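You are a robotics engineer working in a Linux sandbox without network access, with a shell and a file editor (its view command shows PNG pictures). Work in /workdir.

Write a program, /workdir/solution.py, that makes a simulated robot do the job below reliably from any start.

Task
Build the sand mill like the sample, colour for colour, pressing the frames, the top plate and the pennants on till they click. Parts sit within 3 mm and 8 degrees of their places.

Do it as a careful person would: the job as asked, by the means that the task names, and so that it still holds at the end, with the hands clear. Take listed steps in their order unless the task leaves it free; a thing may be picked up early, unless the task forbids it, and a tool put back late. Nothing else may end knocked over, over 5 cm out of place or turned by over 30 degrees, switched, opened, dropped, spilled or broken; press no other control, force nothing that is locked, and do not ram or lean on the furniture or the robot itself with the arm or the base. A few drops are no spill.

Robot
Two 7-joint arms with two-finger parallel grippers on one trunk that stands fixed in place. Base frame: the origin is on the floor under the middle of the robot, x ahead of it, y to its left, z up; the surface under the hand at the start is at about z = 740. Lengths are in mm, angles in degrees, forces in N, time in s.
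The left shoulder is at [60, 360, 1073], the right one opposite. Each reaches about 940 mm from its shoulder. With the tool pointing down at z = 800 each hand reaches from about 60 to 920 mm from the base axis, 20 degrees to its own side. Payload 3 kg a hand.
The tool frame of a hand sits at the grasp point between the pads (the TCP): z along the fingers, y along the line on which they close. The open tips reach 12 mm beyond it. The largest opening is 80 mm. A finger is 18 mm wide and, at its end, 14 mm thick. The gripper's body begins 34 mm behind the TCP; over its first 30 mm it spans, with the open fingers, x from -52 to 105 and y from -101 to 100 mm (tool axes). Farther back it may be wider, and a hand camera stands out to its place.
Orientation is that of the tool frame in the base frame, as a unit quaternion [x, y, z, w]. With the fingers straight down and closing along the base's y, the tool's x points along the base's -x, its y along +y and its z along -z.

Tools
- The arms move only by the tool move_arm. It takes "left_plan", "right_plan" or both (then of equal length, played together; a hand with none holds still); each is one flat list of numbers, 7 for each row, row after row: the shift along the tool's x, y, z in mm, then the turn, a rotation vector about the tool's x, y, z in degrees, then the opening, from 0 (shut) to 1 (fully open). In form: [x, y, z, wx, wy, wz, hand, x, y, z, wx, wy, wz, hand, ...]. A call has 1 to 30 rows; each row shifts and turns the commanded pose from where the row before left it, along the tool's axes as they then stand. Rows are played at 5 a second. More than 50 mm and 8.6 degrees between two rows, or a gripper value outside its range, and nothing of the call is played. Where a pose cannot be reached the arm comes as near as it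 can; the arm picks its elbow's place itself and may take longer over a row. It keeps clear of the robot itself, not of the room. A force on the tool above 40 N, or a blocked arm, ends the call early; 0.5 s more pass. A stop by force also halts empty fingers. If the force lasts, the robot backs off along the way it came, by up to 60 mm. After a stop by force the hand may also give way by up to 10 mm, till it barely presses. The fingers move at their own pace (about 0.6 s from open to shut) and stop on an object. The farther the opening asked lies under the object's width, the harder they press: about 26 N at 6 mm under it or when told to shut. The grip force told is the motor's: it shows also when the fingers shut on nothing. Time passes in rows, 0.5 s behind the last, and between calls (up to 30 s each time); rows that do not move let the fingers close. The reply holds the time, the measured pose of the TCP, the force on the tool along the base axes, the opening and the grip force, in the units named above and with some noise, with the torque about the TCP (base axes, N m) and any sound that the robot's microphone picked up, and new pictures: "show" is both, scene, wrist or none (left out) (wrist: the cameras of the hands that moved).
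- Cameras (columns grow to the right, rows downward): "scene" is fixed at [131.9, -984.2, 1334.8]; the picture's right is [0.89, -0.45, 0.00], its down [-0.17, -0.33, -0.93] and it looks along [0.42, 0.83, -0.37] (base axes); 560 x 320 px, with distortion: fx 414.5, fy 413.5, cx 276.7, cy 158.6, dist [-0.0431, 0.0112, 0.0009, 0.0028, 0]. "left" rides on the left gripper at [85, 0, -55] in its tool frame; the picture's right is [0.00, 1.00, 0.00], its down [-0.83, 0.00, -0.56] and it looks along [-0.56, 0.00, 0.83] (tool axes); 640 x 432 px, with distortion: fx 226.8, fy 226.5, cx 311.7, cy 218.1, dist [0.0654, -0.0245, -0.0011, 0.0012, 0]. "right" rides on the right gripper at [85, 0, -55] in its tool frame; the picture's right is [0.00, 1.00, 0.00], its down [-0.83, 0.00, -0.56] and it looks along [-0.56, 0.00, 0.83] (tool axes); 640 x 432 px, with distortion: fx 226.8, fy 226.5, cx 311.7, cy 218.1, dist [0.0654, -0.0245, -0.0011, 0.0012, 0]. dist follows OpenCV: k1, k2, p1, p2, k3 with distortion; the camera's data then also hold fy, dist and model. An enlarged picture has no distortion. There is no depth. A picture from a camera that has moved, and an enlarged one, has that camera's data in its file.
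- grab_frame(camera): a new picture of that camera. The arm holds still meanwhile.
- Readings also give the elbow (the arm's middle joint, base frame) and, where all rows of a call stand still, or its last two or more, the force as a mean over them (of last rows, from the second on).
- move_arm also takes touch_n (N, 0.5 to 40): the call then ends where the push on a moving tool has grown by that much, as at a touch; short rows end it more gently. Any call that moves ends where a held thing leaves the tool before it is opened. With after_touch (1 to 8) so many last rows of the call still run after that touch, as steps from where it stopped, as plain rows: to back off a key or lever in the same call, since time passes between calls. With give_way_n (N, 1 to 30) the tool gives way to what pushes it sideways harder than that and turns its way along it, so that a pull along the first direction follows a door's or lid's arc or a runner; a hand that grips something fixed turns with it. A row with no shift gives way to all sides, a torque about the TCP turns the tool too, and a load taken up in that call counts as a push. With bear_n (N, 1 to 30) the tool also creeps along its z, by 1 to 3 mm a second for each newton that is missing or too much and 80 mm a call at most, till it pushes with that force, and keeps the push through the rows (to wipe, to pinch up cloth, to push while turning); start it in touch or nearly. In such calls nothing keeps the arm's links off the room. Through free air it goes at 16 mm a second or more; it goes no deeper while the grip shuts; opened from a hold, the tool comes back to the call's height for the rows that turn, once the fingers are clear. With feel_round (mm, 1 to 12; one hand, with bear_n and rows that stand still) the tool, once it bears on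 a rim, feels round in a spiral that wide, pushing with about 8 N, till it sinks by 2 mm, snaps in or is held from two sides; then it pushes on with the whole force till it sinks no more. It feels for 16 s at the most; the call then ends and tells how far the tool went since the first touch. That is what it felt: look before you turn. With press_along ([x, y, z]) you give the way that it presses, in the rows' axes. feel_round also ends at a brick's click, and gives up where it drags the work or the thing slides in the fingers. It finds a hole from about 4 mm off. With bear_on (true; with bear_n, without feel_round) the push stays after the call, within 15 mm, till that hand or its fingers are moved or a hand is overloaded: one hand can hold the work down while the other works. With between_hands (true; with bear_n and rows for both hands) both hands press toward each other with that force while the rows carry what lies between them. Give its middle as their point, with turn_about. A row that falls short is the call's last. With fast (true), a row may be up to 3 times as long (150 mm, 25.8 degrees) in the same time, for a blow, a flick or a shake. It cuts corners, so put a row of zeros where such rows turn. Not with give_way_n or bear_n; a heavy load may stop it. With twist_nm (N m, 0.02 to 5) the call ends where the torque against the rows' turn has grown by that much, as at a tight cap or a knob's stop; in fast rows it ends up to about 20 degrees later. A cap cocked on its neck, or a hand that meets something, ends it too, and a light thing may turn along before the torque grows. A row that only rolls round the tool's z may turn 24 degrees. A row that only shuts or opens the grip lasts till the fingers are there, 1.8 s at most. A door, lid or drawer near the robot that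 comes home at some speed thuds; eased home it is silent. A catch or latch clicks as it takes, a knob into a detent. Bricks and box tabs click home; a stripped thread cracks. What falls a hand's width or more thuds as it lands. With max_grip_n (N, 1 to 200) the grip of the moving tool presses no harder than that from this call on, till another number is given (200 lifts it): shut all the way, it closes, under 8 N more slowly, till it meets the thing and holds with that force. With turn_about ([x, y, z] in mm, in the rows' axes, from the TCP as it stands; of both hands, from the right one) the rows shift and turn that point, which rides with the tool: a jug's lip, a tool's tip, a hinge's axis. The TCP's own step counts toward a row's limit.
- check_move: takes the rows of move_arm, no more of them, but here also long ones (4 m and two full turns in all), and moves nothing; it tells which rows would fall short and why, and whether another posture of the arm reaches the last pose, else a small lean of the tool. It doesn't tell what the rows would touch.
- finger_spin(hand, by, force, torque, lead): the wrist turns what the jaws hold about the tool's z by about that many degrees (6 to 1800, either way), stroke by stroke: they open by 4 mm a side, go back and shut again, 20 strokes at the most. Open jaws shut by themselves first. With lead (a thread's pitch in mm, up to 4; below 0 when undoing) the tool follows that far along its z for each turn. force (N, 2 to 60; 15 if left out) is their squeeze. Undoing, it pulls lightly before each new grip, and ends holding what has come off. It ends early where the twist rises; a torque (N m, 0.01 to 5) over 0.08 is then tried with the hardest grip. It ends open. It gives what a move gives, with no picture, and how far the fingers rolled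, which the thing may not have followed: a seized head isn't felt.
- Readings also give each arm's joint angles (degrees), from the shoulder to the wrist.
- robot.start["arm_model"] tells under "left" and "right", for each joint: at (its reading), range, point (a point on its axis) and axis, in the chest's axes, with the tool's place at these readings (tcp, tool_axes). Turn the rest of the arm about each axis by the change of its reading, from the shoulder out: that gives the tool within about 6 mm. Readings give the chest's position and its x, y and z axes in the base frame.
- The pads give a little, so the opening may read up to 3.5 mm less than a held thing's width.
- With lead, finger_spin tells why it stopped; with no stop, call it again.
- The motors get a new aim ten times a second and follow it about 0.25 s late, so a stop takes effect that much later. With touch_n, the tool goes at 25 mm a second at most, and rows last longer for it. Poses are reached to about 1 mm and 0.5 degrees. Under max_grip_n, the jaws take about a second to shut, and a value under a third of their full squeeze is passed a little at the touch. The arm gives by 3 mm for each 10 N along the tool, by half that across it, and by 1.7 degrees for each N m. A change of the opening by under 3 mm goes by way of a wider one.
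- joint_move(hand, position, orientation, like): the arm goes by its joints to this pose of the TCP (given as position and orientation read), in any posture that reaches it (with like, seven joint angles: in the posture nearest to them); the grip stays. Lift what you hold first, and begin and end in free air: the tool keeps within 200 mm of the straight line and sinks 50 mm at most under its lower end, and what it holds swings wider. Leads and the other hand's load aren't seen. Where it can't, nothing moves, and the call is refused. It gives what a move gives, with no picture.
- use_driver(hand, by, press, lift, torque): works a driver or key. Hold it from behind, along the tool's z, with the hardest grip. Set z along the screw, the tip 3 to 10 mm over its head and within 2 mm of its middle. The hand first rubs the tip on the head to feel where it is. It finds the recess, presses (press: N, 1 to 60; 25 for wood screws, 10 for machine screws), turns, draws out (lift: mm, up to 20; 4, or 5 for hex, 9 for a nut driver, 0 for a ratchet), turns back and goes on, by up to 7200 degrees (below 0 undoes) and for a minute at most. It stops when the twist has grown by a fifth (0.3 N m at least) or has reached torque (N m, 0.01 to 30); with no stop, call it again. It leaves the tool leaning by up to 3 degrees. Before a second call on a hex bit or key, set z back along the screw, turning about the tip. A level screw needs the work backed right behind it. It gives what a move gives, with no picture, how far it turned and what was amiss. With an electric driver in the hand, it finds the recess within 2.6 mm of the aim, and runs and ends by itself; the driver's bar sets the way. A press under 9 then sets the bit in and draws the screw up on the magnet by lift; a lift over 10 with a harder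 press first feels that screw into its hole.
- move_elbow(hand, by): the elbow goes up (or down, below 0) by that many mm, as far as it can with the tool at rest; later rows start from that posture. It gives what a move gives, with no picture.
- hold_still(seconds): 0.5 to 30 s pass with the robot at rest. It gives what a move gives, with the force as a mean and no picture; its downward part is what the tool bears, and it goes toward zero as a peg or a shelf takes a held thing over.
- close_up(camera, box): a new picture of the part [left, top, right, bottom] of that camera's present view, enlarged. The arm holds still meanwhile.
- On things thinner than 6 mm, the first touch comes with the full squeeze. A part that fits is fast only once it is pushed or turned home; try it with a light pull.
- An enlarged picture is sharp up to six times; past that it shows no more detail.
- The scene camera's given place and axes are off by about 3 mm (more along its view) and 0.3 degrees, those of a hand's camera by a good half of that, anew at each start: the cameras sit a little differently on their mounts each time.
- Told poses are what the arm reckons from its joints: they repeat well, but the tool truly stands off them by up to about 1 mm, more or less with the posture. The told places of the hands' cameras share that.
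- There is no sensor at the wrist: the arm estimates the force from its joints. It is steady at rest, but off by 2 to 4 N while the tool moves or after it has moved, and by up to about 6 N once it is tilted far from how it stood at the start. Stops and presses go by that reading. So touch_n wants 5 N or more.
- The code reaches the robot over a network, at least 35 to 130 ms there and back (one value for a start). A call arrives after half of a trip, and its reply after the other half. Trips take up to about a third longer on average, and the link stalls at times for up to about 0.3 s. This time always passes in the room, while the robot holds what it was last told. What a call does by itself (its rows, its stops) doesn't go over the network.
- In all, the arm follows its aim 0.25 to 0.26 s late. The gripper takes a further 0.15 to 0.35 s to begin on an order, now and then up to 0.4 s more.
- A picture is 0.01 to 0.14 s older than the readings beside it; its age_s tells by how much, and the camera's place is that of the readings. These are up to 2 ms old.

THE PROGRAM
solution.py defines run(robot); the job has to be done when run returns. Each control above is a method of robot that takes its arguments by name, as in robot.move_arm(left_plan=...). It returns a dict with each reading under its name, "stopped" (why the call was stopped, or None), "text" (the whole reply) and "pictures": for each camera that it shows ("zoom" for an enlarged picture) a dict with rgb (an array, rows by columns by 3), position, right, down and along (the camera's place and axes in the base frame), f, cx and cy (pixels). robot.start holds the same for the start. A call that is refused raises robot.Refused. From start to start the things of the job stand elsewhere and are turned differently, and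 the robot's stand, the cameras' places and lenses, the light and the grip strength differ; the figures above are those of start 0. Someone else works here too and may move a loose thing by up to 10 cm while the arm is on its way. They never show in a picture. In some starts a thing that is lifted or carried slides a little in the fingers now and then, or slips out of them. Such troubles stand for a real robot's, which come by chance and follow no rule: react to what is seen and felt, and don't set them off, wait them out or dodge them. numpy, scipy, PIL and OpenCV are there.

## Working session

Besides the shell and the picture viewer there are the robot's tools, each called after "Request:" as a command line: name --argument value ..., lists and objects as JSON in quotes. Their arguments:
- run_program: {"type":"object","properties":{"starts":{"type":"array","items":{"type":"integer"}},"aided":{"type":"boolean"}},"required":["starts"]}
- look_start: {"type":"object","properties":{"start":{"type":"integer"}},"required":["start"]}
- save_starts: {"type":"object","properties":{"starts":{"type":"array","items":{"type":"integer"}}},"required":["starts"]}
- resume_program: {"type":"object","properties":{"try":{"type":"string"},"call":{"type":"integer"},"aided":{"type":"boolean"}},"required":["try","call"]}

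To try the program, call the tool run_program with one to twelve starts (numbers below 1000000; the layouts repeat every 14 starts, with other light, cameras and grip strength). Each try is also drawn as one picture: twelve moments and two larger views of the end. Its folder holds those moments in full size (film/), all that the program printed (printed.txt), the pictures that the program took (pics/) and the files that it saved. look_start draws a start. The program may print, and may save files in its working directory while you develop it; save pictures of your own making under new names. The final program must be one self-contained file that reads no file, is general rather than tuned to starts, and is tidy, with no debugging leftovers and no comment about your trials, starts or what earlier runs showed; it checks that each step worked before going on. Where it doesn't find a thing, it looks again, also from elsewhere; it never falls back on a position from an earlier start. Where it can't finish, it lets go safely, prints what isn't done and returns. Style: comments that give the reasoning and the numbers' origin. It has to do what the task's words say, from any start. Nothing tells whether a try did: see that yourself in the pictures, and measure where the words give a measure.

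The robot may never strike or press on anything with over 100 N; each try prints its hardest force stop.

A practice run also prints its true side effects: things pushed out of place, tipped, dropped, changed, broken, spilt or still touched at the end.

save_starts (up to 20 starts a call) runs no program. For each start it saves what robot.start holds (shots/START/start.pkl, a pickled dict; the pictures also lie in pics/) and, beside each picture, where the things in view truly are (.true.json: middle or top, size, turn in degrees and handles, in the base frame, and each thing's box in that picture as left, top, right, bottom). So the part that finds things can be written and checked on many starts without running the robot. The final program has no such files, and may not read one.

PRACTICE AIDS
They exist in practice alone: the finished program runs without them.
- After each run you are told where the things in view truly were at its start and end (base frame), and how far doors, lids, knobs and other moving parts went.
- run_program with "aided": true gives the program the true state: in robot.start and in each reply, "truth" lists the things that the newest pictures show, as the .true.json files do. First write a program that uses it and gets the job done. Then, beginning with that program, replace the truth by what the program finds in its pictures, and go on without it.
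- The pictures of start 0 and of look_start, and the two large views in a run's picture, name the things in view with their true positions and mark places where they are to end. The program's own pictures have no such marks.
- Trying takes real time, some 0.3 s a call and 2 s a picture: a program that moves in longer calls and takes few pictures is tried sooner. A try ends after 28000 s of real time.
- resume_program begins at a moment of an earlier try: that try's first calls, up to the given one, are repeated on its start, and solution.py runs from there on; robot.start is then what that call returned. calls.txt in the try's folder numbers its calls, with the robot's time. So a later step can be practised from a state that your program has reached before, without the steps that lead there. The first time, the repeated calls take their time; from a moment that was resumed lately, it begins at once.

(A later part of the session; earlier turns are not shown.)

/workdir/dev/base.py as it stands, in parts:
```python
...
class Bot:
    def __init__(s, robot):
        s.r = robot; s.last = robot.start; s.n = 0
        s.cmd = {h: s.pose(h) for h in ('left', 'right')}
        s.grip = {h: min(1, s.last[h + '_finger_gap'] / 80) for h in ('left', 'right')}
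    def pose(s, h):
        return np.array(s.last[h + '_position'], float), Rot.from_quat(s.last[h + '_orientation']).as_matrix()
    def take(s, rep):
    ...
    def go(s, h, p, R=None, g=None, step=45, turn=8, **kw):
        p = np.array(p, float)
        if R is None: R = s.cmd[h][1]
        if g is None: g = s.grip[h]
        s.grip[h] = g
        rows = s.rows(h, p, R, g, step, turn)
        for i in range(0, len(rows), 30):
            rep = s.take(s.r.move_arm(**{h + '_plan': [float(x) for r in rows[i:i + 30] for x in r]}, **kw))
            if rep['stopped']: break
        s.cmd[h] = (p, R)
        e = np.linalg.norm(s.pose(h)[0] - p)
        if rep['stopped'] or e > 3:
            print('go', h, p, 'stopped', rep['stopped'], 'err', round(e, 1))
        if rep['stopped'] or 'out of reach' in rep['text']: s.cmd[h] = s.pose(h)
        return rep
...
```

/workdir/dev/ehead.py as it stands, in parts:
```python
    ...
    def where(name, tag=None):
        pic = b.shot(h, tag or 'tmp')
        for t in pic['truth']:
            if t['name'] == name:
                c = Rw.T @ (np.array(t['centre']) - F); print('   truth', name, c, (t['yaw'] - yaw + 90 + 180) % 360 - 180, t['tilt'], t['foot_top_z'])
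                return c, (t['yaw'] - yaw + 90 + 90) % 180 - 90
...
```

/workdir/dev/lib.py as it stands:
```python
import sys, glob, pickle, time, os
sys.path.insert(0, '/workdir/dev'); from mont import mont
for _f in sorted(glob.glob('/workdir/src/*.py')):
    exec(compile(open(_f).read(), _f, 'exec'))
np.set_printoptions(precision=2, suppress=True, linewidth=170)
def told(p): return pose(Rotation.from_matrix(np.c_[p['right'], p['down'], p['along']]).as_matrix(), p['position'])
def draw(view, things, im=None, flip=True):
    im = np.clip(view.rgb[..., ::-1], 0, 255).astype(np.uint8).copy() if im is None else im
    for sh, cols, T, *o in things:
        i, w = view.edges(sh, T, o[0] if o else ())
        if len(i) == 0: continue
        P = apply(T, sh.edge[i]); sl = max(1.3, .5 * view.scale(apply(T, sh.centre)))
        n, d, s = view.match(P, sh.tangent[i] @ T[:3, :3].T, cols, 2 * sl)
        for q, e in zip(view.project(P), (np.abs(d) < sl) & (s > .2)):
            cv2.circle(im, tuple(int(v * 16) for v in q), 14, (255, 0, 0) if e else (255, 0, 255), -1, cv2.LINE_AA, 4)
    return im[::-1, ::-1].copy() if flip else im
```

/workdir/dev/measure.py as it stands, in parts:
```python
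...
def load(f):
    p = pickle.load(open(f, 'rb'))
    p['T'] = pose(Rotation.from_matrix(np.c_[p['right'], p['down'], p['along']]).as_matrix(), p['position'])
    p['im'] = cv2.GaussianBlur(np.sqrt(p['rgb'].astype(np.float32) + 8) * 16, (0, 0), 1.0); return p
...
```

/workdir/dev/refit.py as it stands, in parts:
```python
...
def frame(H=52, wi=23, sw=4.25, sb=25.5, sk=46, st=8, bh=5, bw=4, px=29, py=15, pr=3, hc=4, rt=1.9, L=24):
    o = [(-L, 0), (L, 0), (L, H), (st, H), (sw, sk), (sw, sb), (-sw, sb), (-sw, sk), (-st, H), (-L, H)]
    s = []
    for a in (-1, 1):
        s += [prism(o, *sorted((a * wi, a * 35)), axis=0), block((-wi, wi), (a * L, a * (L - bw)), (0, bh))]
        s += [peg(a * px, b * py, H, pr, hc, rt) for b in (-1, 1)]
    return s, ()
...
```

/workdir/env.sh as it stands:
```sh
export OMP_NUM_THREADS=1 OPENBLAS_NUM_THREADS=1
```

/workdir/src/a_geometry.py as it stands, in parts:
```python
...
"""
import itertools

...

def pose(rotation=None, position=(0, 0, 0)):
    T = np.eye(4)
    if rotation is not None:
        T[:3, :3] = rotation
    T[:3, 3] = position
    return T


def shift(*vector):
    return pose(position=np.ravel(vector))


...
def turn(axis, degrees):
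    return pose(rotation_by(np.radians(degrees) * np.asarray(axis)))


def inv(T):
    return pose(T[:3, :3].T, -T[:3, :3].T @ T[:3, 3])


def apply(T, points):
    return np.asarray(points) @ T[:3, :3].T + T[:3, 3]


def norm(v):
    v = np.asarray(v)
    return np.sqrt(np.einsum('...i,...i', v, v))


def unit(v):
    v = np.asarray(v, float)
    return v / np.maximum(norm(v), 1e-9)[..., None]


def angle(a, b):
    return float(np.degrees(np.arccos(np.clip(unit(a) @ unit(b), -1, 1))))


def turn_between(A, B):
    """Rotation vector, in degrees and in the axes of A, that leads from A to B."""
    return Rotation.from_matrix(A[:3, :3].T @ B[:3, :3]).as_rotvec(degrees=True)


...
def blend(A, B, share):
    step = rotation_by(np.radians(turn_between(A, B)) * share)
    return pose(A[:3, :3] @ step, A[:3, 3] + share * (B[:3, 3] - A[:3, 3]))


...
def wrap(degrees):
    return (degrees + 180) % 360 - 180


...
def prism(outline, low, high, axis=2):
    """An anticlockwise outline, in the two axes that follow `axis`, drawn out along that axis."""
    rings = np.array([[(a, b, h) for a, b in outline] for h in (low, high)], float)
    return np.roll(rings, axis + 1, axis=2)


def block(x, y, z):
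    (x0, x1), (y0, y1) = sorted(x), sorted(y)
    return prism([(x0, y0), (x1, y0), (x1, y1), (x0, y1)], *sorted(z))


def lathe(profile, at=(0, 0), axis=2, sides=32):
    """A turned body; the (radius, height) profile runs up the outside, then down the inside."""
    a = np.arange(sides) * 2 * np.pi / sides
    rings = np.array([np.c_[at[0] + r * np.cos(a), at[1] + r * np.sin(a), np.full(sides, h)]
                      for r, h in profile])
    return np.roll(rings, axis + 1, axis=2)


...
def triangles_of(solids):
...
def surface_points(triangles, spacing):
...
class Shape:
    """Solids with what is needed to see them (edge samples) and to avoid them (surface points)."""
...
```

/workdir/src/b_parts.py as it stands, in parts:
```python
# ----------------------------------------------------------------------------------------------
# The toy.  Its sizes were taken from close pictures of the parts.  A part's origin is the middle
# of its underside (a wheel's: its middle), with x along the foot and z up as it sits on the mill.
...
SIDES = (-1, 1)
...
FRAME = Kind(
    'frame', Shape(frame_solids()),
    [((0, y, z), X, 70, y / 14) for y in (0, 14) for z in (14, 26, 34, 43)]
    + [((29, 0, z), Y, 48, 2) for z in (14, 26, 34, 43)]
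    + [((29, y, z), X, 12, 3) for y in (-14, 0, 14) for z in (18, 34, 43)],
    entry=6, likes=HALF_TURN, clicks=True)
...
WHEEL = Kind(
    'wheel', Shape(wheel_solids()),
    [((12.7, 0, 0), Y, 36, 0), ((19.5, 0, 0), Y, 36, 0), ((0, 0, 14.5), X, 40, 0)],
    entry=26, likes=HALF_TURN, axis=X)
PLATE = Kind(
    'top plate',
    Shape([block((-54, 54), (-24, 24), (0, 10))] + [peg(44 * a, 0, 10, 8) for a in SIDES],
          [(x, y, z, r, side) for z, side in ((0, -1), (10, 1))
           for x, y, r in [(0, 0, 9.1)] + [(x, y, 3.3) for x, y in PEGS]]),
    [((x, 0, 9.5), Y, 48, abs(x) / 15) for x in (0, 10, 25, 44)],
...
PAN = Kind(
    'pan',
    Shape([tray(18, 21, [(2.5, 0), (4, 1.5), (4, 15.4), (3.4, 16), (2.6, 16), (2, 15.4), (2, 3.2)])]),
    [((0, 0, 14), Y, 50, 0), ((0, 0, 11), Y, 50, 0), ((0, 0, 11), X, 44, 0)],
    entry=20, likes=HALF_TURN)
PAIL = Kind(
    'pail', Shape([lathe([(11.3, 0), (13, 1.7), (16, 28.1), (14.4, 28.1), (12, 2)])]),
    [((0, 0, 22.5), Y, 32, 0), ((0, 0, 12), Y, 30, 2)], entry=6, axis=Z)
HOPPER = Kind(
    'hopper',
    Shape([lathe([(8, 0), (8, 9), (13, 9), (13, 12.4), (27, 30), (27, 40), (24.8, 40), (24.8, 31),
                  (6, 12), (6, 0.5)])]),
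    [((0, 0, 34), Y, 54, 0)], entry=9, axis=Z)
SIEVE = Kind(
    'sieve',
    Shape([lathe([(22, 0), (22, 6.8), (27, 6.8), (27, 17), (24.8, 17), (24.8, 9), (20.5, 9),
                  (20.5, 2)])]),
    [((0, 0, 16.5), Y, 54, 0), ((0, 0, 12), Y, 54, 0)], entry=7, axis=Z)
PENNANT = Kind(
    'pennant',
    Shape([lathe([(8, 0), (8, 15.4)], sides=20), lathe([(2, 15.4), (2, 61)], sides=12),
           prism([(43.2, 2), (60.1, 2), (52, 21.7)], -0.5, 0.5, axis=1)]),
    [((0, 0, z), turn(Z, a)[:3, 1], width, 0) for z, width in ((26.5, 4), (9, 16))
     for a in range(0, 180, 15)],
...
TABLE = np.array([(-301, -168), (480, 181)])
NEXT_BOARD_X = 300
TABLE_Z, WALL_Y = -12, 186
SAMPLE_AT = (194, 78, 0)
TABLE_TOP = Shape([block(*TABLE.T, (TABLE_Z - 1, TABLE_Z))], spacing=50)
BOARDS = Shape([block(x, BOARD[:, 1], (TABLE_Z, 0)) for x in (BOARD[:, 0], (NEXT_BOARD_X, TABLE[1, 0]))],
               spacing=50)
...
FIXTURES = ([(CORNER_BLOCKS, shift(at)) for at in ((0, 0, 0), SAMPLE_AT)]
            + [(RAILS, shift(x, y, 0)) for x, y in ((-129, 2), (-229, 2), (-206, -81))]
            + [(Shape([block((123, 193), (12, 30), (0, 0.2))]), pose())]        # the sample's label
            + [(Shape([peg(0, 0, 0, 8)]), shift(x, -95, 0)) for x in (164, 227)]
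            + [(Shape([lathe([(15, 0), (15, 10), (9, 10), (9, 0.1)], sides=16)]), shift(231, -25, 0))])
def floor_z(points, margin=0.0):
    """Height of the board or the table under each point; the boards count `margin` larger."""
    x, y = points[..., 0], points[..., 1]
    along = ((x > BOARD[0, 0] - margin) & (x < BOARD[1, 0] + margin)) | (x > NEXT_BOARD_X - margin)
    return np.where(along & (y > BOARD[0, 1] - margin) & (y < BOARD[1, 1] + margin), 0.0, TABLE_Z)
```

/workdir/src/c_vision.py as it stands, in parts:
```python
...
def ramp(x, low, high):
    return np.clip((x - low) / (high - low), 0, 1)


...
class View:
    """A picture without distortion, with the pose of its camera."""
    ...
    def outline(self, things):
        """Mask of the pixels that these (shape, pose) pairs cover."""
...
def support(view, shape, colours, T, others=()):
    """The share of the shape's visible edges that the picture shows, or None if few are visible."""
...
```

```bash
cd /workdir && cat > src/e_arm.py <<'E'


# ----------------------------------------------------------------------------------------------
# The arms
# ----------------------------------------------------------------------------------------------

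CAMERA = pose(np.array([(0, 1, 0), (-0.8271, 0, -0.5621), (-0.5621, 0, 0.8271)]).T, (85, 0, -55))
WIDEST = 80
FINGER = Shape([prism([(0, -40), (27, -40), (26, -20), (15, -3), (14, 12), (0, 12)], -10, 10, axis=0)])
PALM = Shape([block((-20, 21), (-101, 101), (-60, -33.5))], spacing=20)


class Trouble(Exception):
    """A step did not go as planned."""


def hand_pose(position, yaw, lean=0):
    """Fingers down, the camera looking towards `yaw`; a lean points the fingers that way, too."""
    return shift(position) @ turn(Z, yaw) @ turn(Y, 180 - lean)


def raised(T, height):
    return shift(0, 0, height) @ T


def between(A, B, step, degrees):
    """Poses from after A up to B, at most so far apart."""
    count = int(max(norm(B[:3, 3] - A[:3, 3]) / step, norm(turn_between(A, B)) / degrees)) + 1
    return [blend(A, B, (k + 1) / count) for k in range(count)]


def plan_rows(poses, gap):
    return [float(number) for A, B in zip(poses, poses[1:])
            for number in (*(inv(A) @ B)[:3, 3], *turn_between(A, B), min(1, gap / WIDEST))]


class PadEdges:
    """Those edges of the black pads that the hand's camera sees, in the form that `fit` takes."""

    def __init__(self, gap):
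        lines = np.array([[(9, 9.45, -2.7), (9, 9.45, 9.1)], [(9, 3, 10.6), (9, 8.7, 10.6)],
                          [(-9, 2, -4.2), (-9, 5.5, -4.2)]]) + (0, gap / 2, 0)
        lines = np.vstack([lines, lines * (1, -1, 1)])
        self.edge = np.vstack([np.linspace(a, b, 20) for a, b in lines])
        self.tangent = np.repeat(unit(lines[:, 1] - lines[:, 0]), 20, axis=0)
        self.length, self.centre = np.ones(len(self.edge)), np.zeros(3)

    def edges_seen(self, eye):
        return np.arange(len(self.edge)), True


class Arm:
    """One arm with its gripper and camera.  All poses are in the work frame."""

    def __init__(self, robot, side, work):
        self.robot, self.side, self.work = robot, side, work
        self.reading = dict(robot.start)
        self.lens = robot.start['pictures'][side]
        self.mount, self.gains = CAMERA, np.ones(3)
        self.aim, self.opening = self.tool, WIDEST   # what the arm was last told
        self.sounds = []
        model = robot.start['arm_model'][side]
        self.shoulder_in_base = np.add(robot.start['chest position'], model['point'][1])
        # The arms mirror each other, so their last joints count in opposite senses.
        self.sense = -np.sign(np.dot(model['axis'][6], model['tool_axes'][2]))
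        self.twist_range = sorted(self.sense * np.array(model['range'][6]))

    def read(self, name):
        return np.array(self.reading[f'{self.side}_{name}'], float)

    @property
    def tool(self):
        rotation = Rotation.from_quat(self.read('orientation')).as_matrix()
        return inv(self.work) @ pose(rotation, self.read('position'))

    @property
    def gap(self):
        return float(self.read('finger_gap'))

    @property
    def shoulder(self):
        return apply(inv(self.work), self.shoulder_in_base)

    @property
    def rest(self):
        """A pose close before the shoulder, where the hand is out of the other arm's way."""
        return inv(self.work) @ hand_pose(self.shoulder_in_base * (1, 0.95, 1) + (210, 0, 7), 0)

    # Reach

    def inward(self, positions, axes):
        """The wrist sits 88 mm to one side of the tool's axis: the side towards the shoulder."""
        back = unit((self.shoulder - positions + 207 * axes) * (1, 1, 0))
        return unit(back - axes * np.sum(back * axes, axis=-1, keepdims=True))

    def twist(self, tools):
        """About the last joint's angle in these poses, anticlockwise as seen from above."""
        inward = self.inward(tools[..., :3, 3], tools[..., :3, 2])
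        x, y = (np.sum(tools[..., :3, k] * inward, axis=-1) for k in (0, 1))
        middle = np.mean(self.twist_range)
        return middle + wrap(np.degrees(np.arctan2(y, x)) - middle)

    def posture(self, tools):
        """How awkward each pose is (infinite if out of reach), and points along wrist and forearm.

        By the arm model, the wrist is 207 mm behind the TCP, the forearm 393 and the upper arm 327 long.
        """
        axes = tools[:, :3, 2]
        inward = self.inward(tools[:, :3, 3], axes)
        flange = tools[:, :3, 3] - 207 * axes
        wrist = flange + 88 * inward
        span, outward = norm(wrist - self.shoulder), unit(wrist - self.shoulder)
        cosine = np.clip((span ** 2 + 393 ** 2 - 327 ** 2) / (2 * span * 393), -1, 1)[:, None]
        forearm = outward * cosine - unit(Z - outward * outward[:, 2:]) * np.sqrt(1 - cosine ** 2)
        bent_back = np.degrees(np.arcsin(np.sum(forearm * inward, axis=1)))
        spare = np.ptp(self.twist_range) / 2 - np.abs(self.twist(tools) - np.mean(self.twist_range))
        cost = 4 * ramp(span, 680, 712) ** 2 + 2 * ramp(spare, 35, 8) + ramp(spare, 160, 0) / 2
        cost[(span > 712) | (spare < 8) | (bent_back > 15)] = np.inf
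        side = 65 * np.cross(axes, inward)
        return cost, np.stack([flange, wrist, wrist - 200 * forearm]
                              + [wrist - k * forearm + s * side for k in (0, 90) for s in SIDES], 1)

    def way(self, A, B):
        """Poses from after A to B on a straight line, turning the way that the last joint allows."""
        twists = self.twist(A), self.twist(B)
        count = int(max(abs(twists[1] - twists[0]), angle(A[:3, 2], B[:3, 2])) / 40) + 1
        poses = []
        for share in np.arange(1, count) / count:
            position, axis = ((A + share * (B - A))[:3, k] for k in (3, 2))
            axis = unit(axis)
            x = apply(turn(axis, -np.interp(share, (0, 1), twists)), self.inward(position, axis))
            poses.append(pose(np.c_[x, np.cross(axis, x), axis], position))
        return poses + [B]

    def short_at(self, poses):
        """Asks the robot about a run of poses; gives the index of the first that it cannot reach."""
        rows = plan_rows([self.aim] + poses[:30], self.opening)
        try:
            text = self.robot.check_move(**{f'{self.side}_plan': rows})['text']
        except self.robot.Refused:
            return None
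        short = re.search(r'fall short: row (\d+)', text)
        return int(short[1]) - 1 if short else None

    # Moving

    def take(self, reply):
        self.reading.update(reply)
        if reply.get('heard'):
            self.sounds.append(str(reply['heard']))

    def play(self, poses, **options):
        """Moves through the poses, one to a row.  Gives the reason if it ended early."""
        for k in range(0, len(poses), 30):
            rows = plan_rows([self.aim] + poses[k:k + 30], self.opening)
            reply = self.robot.move_arm(**{f'{self.side}_plan': rows}, **options)
            self.take(reply)
            if reply['stopped'] or 'out of reach' in reply['text']:
                self.aim = self.tool
                return reply['stopped'] or 'out of reach'
            self.aim = poses[k:k + 30][-1]
        return None

    def go(self, *poses, step=40, **options):
        """Moves through free air, easing into the last pose."""
        rows = [T for A, B in zip((self.aim, *poses), poses) for T in between(A, B, step, 8)]
        rows[-1:] = between(([self.aim] + rows)[-2], rows[-1], 20, 4)
        ended = self.play(rows, **options)
        if ended:
            raise Trouble(ended)
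        self.aim = self.tool                         # so that small errors do not add up

    def nudge(self, *vector):
        """Shifts the aim while in touch with something; the arm then acts as a spring."""
        ended = self.play([shift(*vector) @ self.aim])
        if ended:
            raise Trouble(ended)

    def open_to(self, gap):
        self.opening = min(gap, WIDEST)
        ended = self.play([self.aim] * 2)
        if ended:
            raise Trouble(ended)

    def wait(self, seconds):
        self.take(self.robot.hold_still(seconds=seconds))

    # Looking

    def look(self, points):
        """An enlarged picture of the part of the camera's view in which these points lie."""
        tool = self.tool
        seen = apply(inv(tool @ self.mount), points)
        flat = np.clip(seen[:, :2] / np.maximum(seen[:, 2:], 10), -1.4, 1.4)
        k1, k2 = self.lens.get('dist', (0, 0))[:2]
        flat *= np.polyval((k2, k1, 1), norm(flat) ** 2)[:, None]
        pixels = flat * self.lens['f'] + (self.lens['cx'], self.lens['cy'])
        size = np.array(self.lens['rgb'].shape[1::-1])
        half = np.clip(np.ptp(pixels, axis=0), size / 6, size) / 2     # sharp up to six times
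        middle = np.clip((pixels.min(axis=0) + pixels.max(axis=0)) / 2, half, size - half)
        box = [int(v) for v in (*(middle - half), *(middle + half))]
        reply = self.robot.close_up(camera=self.side, box=box)
        self.take(reply)
        hand = [(FINGER, tool @ turn(Z, a) @ shift(0, self.gap / 2, 0)) for a in (0, 180)]
        return View(reply['pictures']['zoom'], tool @ self.mount, self.gains, hand + [(PALM, tool)])

    def look_at(self, shape, T, margin):
        corners = apply(T, shape.hull)
        return self.look(np.vstack([corners + margin * s * axis for s in SIDES for axis in (X, Y, Z)]))

    def calibrate(self):
        """The camera sits up to 3 mm off its stated place; the pads in its picture tell by how much."""
        pads, tool = PadEdges(self.gap), self.tool
        view = self.look(apply(tool, np.vstack([pads.edge * 1.15 + 6 * s * Z for s in SIDES])))
        view.hand = []
        seen = fit(view, pads, ('black',), tool, (), (3, 3, 3, 0.001, 0.001, 0.001),
                   (6, 5, 3, 2, 1.2, 0.8, 0.5))
        error = (inv(tool) @ seen)[:3, 3]
        if support(view, pads, ('black',), seen) > 0.5:
            self.mount = shift(-error) @ self.mount

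    def balance(self, view):
        """Takes out the camera's colour cast by the grey of the board."""
        board = view.rgb[view.outline([(BOARDS, pose())]) > 0]
        if len(board) > 5000:
            grey = np.median(board, axis=0) / BOARD_GREY
            self.gains = np.clip(self.gains * grey.mean() / grey, 0.75, 1.3)
E
cat > src/f_plan.py <<'E'


# ----------------------------------------------------------------------------------------------
# Room for the hand, grasps and ways
# ----------------------------------------------------------------------------------------------

# The gripper in its tool frame: palm, the box behind it, camera, camera rod and the flange's knobs.
BODY_BOXES = [((-20, 20), (-101, 101), (-100, -34)), ((-52, -20), (-16, 16), (-83, -43)),
              ((70, 110), (-19, 19), (-84, -45)), ((20, 72), (-6, 6), (-100, -65)),
              ((-30, 30), (-92, 92), (-145, -100))]
BODY_POINTS = surface_points(triangles_of([block(*box) for box in BODY_BOXES]
                                          + [lathe([(46, -165), (46, -95)], sides=12)]), 8)
# A finger, with y counted from its pad.
FINGER_BOXES = [((-9, 9), (0, 14), (-4, 12)), ((-10, 10), (0, 20), (-13, -4)),
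                ((-10.5, 10.5), (0, 26), (-34, -13))]
FINGER_POINTS = surface_points(triangles_of([block(*box) for box in FINGER_BOXES]), 4)
PAD_MIDDLE = 3.5                                     # beyond the TCP
MARGINS = ((2, 0.5), (4, 2), (8, 5), (14, 12))       # sideways and upward, from tight to travelling
TIGHT_PLAY, ROOMY_PLAY = 3.5, 7                      # between each open finger and the part


def finger_points(*gaps):
    one = np.vstack([FINGER_POINTS + (0, min(gap, WIDEST) / 2, 0) for gap in gaps])
    return np.vstack([one, one * (1, -1, 1)])


class Relief:
    """Height maps of the table and all on it.  A hand above them is also free to go straight up."""

    LOW, HIGH = np.array([-420, -280]), np.array([440, 200])

    def __init__(self, things):
        grid = np.stack(np.meshgrid(*map(np.arange, self.LOW, self.HIGH), indexing='ij'), axis=-1)
        floor = np.where((grid > TABLE[0]).all(axis=-1), floor_z(grid), -400).astype(np.float32)
        tops = np.full_like(floor, -400)
        tops[(grid[..., 0] > NEXT_BOARD_X + 60) & (floor == 0)] = 60      # the other toy's parts
        tops[grid[..., 1] >= WALL_Y] = 5000
        for shape, T in things:
            points = apply(T, shape.points)
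            np.maximum.at(tops, self.cell(points), points[:, 2])
        self.tops = tops
        self.maps = [np.maximum(self.widened(floor, aside) + 0.3 * up, self.widened(tops, aside) + up)
                     for aside, up in MARGINS]
        # The wrist's links are about 60 mm in radius.
        self.wrist_map = cv2.dilate(self.maps[3], np.ones((89, 89), np.uint8)) + 50

    @staticmethod
    def widened(heights, by):
        return cv2.dilate(heights, cv2.getStructuringElement(cv2.MORPH_ELLIPSE, (2 * by + 1,) * 2))

    def cell(self, points):
        return tuple(np.clip(points[..., k] + (0.5 - self.LOW[k]), 0, self.HIGH[k] - self.LOW[k] - 1)
                     .astype(np.intp) for k in (0, 1))

    def depth(self, tools, points, level):
        """For each pose, how far these points of the tool dip into the map of that margin."""
        depths = [np.zeros(0)]
        for k in range(0, len(tools), 200):
            some = tools[k:k + 200].astype(np.float32)
            placed = points.astype(np.float32) @ some[:, :3, :3].transpose(0, 2, 1) + some[:, None, :3, 3]
            depths.append((self.maps[level][self.cell(placed)] - placed[..., 2]).max(axis=1))
        return np.concatenate(depths)

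    def wrist_depth(self, links):
        return (self.wrist_map[self.cell(links)] - links[..., 2]).max(axis=1)

    def play(self, tool, width):
        """How far each finger may open beyond a part of that width."""
        roomy = self.depth(tool[None], finger_points(width + 2 * ROOMY_PLAY + 4), 0)[0] < 0
        return ROOMY_PLAY if roomy else TIGHT_PLAY

    def costs(self, arm, tools, width):
        """How unwelcome each pose is for taking or leaving a part; infinite where it will not do."""
        tilt = np.degrees(np.arccos(np.clip(-tools[:, 2, 2], -1, 1)))
        roll = np.degrees(np.arcsin(np.clip(np.abs(tools[:, 2, 1]), 0, 1)))
        cost = np.where((tilt < 72) & (roll < 36), (tilt / 25) ** 2 + (roll / 20) ** 2, np.inf)
        left = np.flatnonzero(np.isfinite(cost))
        strain, links = arm.posture(tools[left])
        cost[left] += np.where(self.wrist_depth(links) < 0, strain, np.inf)
        fingers = finger_points(width + 1, width + 2 * TIGHT_PLAY)
        for points, level, penalty in ((BODY_POINTS[::12], 1, np.inf), (fingers, 0, np.inf),
                                       (BODY_POINTS, 1, np.inf), (fingers, 1, 2), (BODY_POINTS, 2, 3)):
            left = np.flatnonzero(np.isfinite(cost))
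            cost[left[self.depth(tools[left], points, level) > 0]] += penalty
        return cost

    def route(self, arm, A, B, gap, load=None):
        """Poses that lead from A up, across and down to B, as low as is safe; None if none do."""
        points = np.vstack([BODY_POINTS, finger_points(gap, arm.gap)[::2]]
                           + ([] if load is None else [load]))
        at_start, at_end = pose(B[:3, :3], A[:3, 3]), pose(A[:3, :3], B[:3, 3])
        middle = (A[:3, 3] + B[:3, 3]) / 2
        # Where the wall or a tower leaves no room to turn on the way, turn at the front of the board.
        hubs = [[pose(T[:3, :3], (x, y, middle[2])) for T in (A, B)]
                for x, y in ((middle[0], 0), (middle[0], -90), (-150, -90), (100, -90))]
        options = []
        for vias in [[], [at_start], [at_end]] + hubs:
            stops = [A, *vias, B]
            keys = [A] + [T for P, Q in zip(stops, stops[1:]) for T in arm.way(P, Q)]
            dense = np.array([A] + [T for P, Q in zip(keys, keys[1:]) for T in between(P, Q, 12, 6)])
            needed = dense[:, 2, 3] + np.maximum(self.depth(dense, points, 3),
                                                 self.wrist_depth(arm.posture(dense)[1]))
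            if needed.max() > 1000:                  # by the wall: go by the working margin there
                needed = np.where(needed > 1000, dense[:, 2, 3] + self.depth(dense, points, 1) + 12, needed)
            keys = [raised(T, max(0, needed.max() - T[2, 3])) for T in keys]
            if needed.max() < 1000 and np.isfinite(arm.posture(np.array(keys[1:]))[0]).all():
                length = norm(np.diff([T[:3, 3] for T in keys], axis=0)).sum()
                options.append((length + 4 * needed.max() + 80 * len(vias), keys + [B]))
        return min(options, key=first)[1] if options else None


def symmetries(kind):
    spins = [pose()] if kind.axis is None else [turn(kind.axis, a) for a in range(0, 360, 15)]
    return np.array([L @ S for L in kind.likes for S in spins])


def squared(kind, T):
    """A round part's pose with its spin chosen so that its y axis is level."""
    if kind.axis is None:
        return T
    axis = T[:3, :3] @ kind.axis
    y = unit(np.cross(Z, axis)) if abs(axis[2]) < 0.999 else unit(np.cross(axis, X))
    columns = (axis, y, np.cross(axis, y)) if kind is WHEEL else (np.cross(y, axis), y, axis)
    return pose(np.transpose(columns), T[:3, 3])


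class Grasps:
    """Poses of the tool in a part's axes, each with the width it closes on and a dislike."""

    def __init__(self, entries):
        self.tools, self.widths, self.dislikes = map(np.array, zip(*entries))

    def costs(self, relief, arm, kind, poses):
        """Tool poses and their costs, indexed by part pose, symmetry and grasp."""
        tools = np.array([squared(kind, T) for T in poses])[:, None] @ symmetries(kind)
        tools = tools[:, :, None] @ self.tools
        cost = np.empty(tools.shape[:3])
        for width in np.unique(self.widths):
            some = tools[:, :, self.widths == width]
            cost[:, :, self.widths == width] = relief.costs(
                arm, some.reshape(-1, 4, 4), width).reshape(some.shape[:3])
        return tools, cost


@functools.lru_cache(maxsize=None)
def grasps_of(kind):
    """All ways to come at the kind's pinches in which nothing but the pads touches the part."""
    entries = []
    # A low part can only be had with the ends or the corners of the pads.
    holds = [((0, 0, 0), 0)] + [((x, 0, -3.5), 3 + abs(x) / 4) for x in (0, -4.5, 4.5)
                                if kind not in (FRAME, WHEEL)]
    for (middle, closing, width, dislike), flip in itertools.product(kind.pinches, SIDES):
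        if flip < 0 and kind.axis is Z:
            continue
        from_above = pose(np.c_[np.cross(flip * closing, -Z), flip * closing, -Z], middle)
        for pitch, (offset, worse) in itertools.product(range(-180, 180, 10), holds):
            G = from_above @ turn(Y, pitch) @ shift(offset - PAD_MIDDLE * Z)
            points = apply(inv(G), kind.shape.points)
            outside = np.c_[points[:, 0], np.abs(points[:, 1]) - width / 2 - 2.5, points[:, 2]]
            if not any(((p > low - 1.5) & (p < high + 1.5)).all(axis=1).any()
                       for p, boxes in ((points, BODY_BOXES), (outside, FINGER_BOXES))
                       for low, high in np.transpose(boxes, (0, 2, 1))):
                entries.append((G, width, dislike + worse))
    return Grasps(entries)
E
sed -i 's/^import itertools$/import functools\nimport itertools\nimport re/' src/a_geometry.py
sed -i 's/^SAMPLE_AT = /BOARD_GREY = np.array([1.02, 1.0, 0.95])\nSAMPLE_AT = /' src/b_parts.py
. ./env.sh; python - <<'E'
import time; t=time.time()
exec(open('dev/lib.py').read()); print(time.time()-t, len(BODY_POINTS), len(FINGER_POINTS))
for k in (FRAME,WHEEL,PLATE,PAN,PAIL,HOPPER,SIEVE,PENNANT):
    t=time.time(); print(k.name,len(grasps_of(k).tools),round(time.time()-t,2))
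t=time.time(); r=Relief(FIXTURES); print(time.time()-t)
g=[]
for s in (14,15,17,19,21,22,24,25,26):
    d = f'runs/006_start{s}/'; st = pickle.load(open(d + 'start.pkl', 'rb')); t = [t for t in st['truth'] if t['name'] == 'sample mill'][0]
    F = shift(t['centre'][0], t['centre'][1], 752) @ turn(Z, t['yaw']) @ shift(-190, -78, 0)
    for x in (0,190):
        p = pickle.load(open(d + f'tile_{x}_{x}.pkl', 'rb')); v = View(p, inv(F) @ told(p)); m=np.median(v.rgb[v.outline([(BOARDS,pose())])>0],axis=0); g.append([*m/m[1],m[1]])
g=np.array(g); print(g.mean(0),g.min(0),g.max(0)); print({k:v for k,v in st['pictures']['left'].items() if k!='rgb'})
E
```

```text
1.1365797519683838 2058 317
frame 815 0.97
wheel 126 0.11
top plate 736 0.69
pan 864 0.52
pail 288 0.13
hopper 144 0.1
sieve 288 0.16
pennant 3158 1.68
0.11612105369567871
[  1.04   1.     0.9  155.71] [  0.95   1.     0.85 126.21] [  1.12   1.     0.94 178.11]
{'position': array([ 403.8,  269. , 1112.4]), 'right': array([ 0.,  1., -0.]), 'down': array([0.83, 0.  , 0.56]), 'along': array([ 0.56, -0.  , -0.83]), 'f': 226.8, 'cx': 311.7, 'cy': 218.1, 'fy': 226.5, 'dist': array([ 0.07, -0.02, -0.  ,  0.  ,  0.  ]), 'model': 'radial', 'age_s': 0.039}
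```

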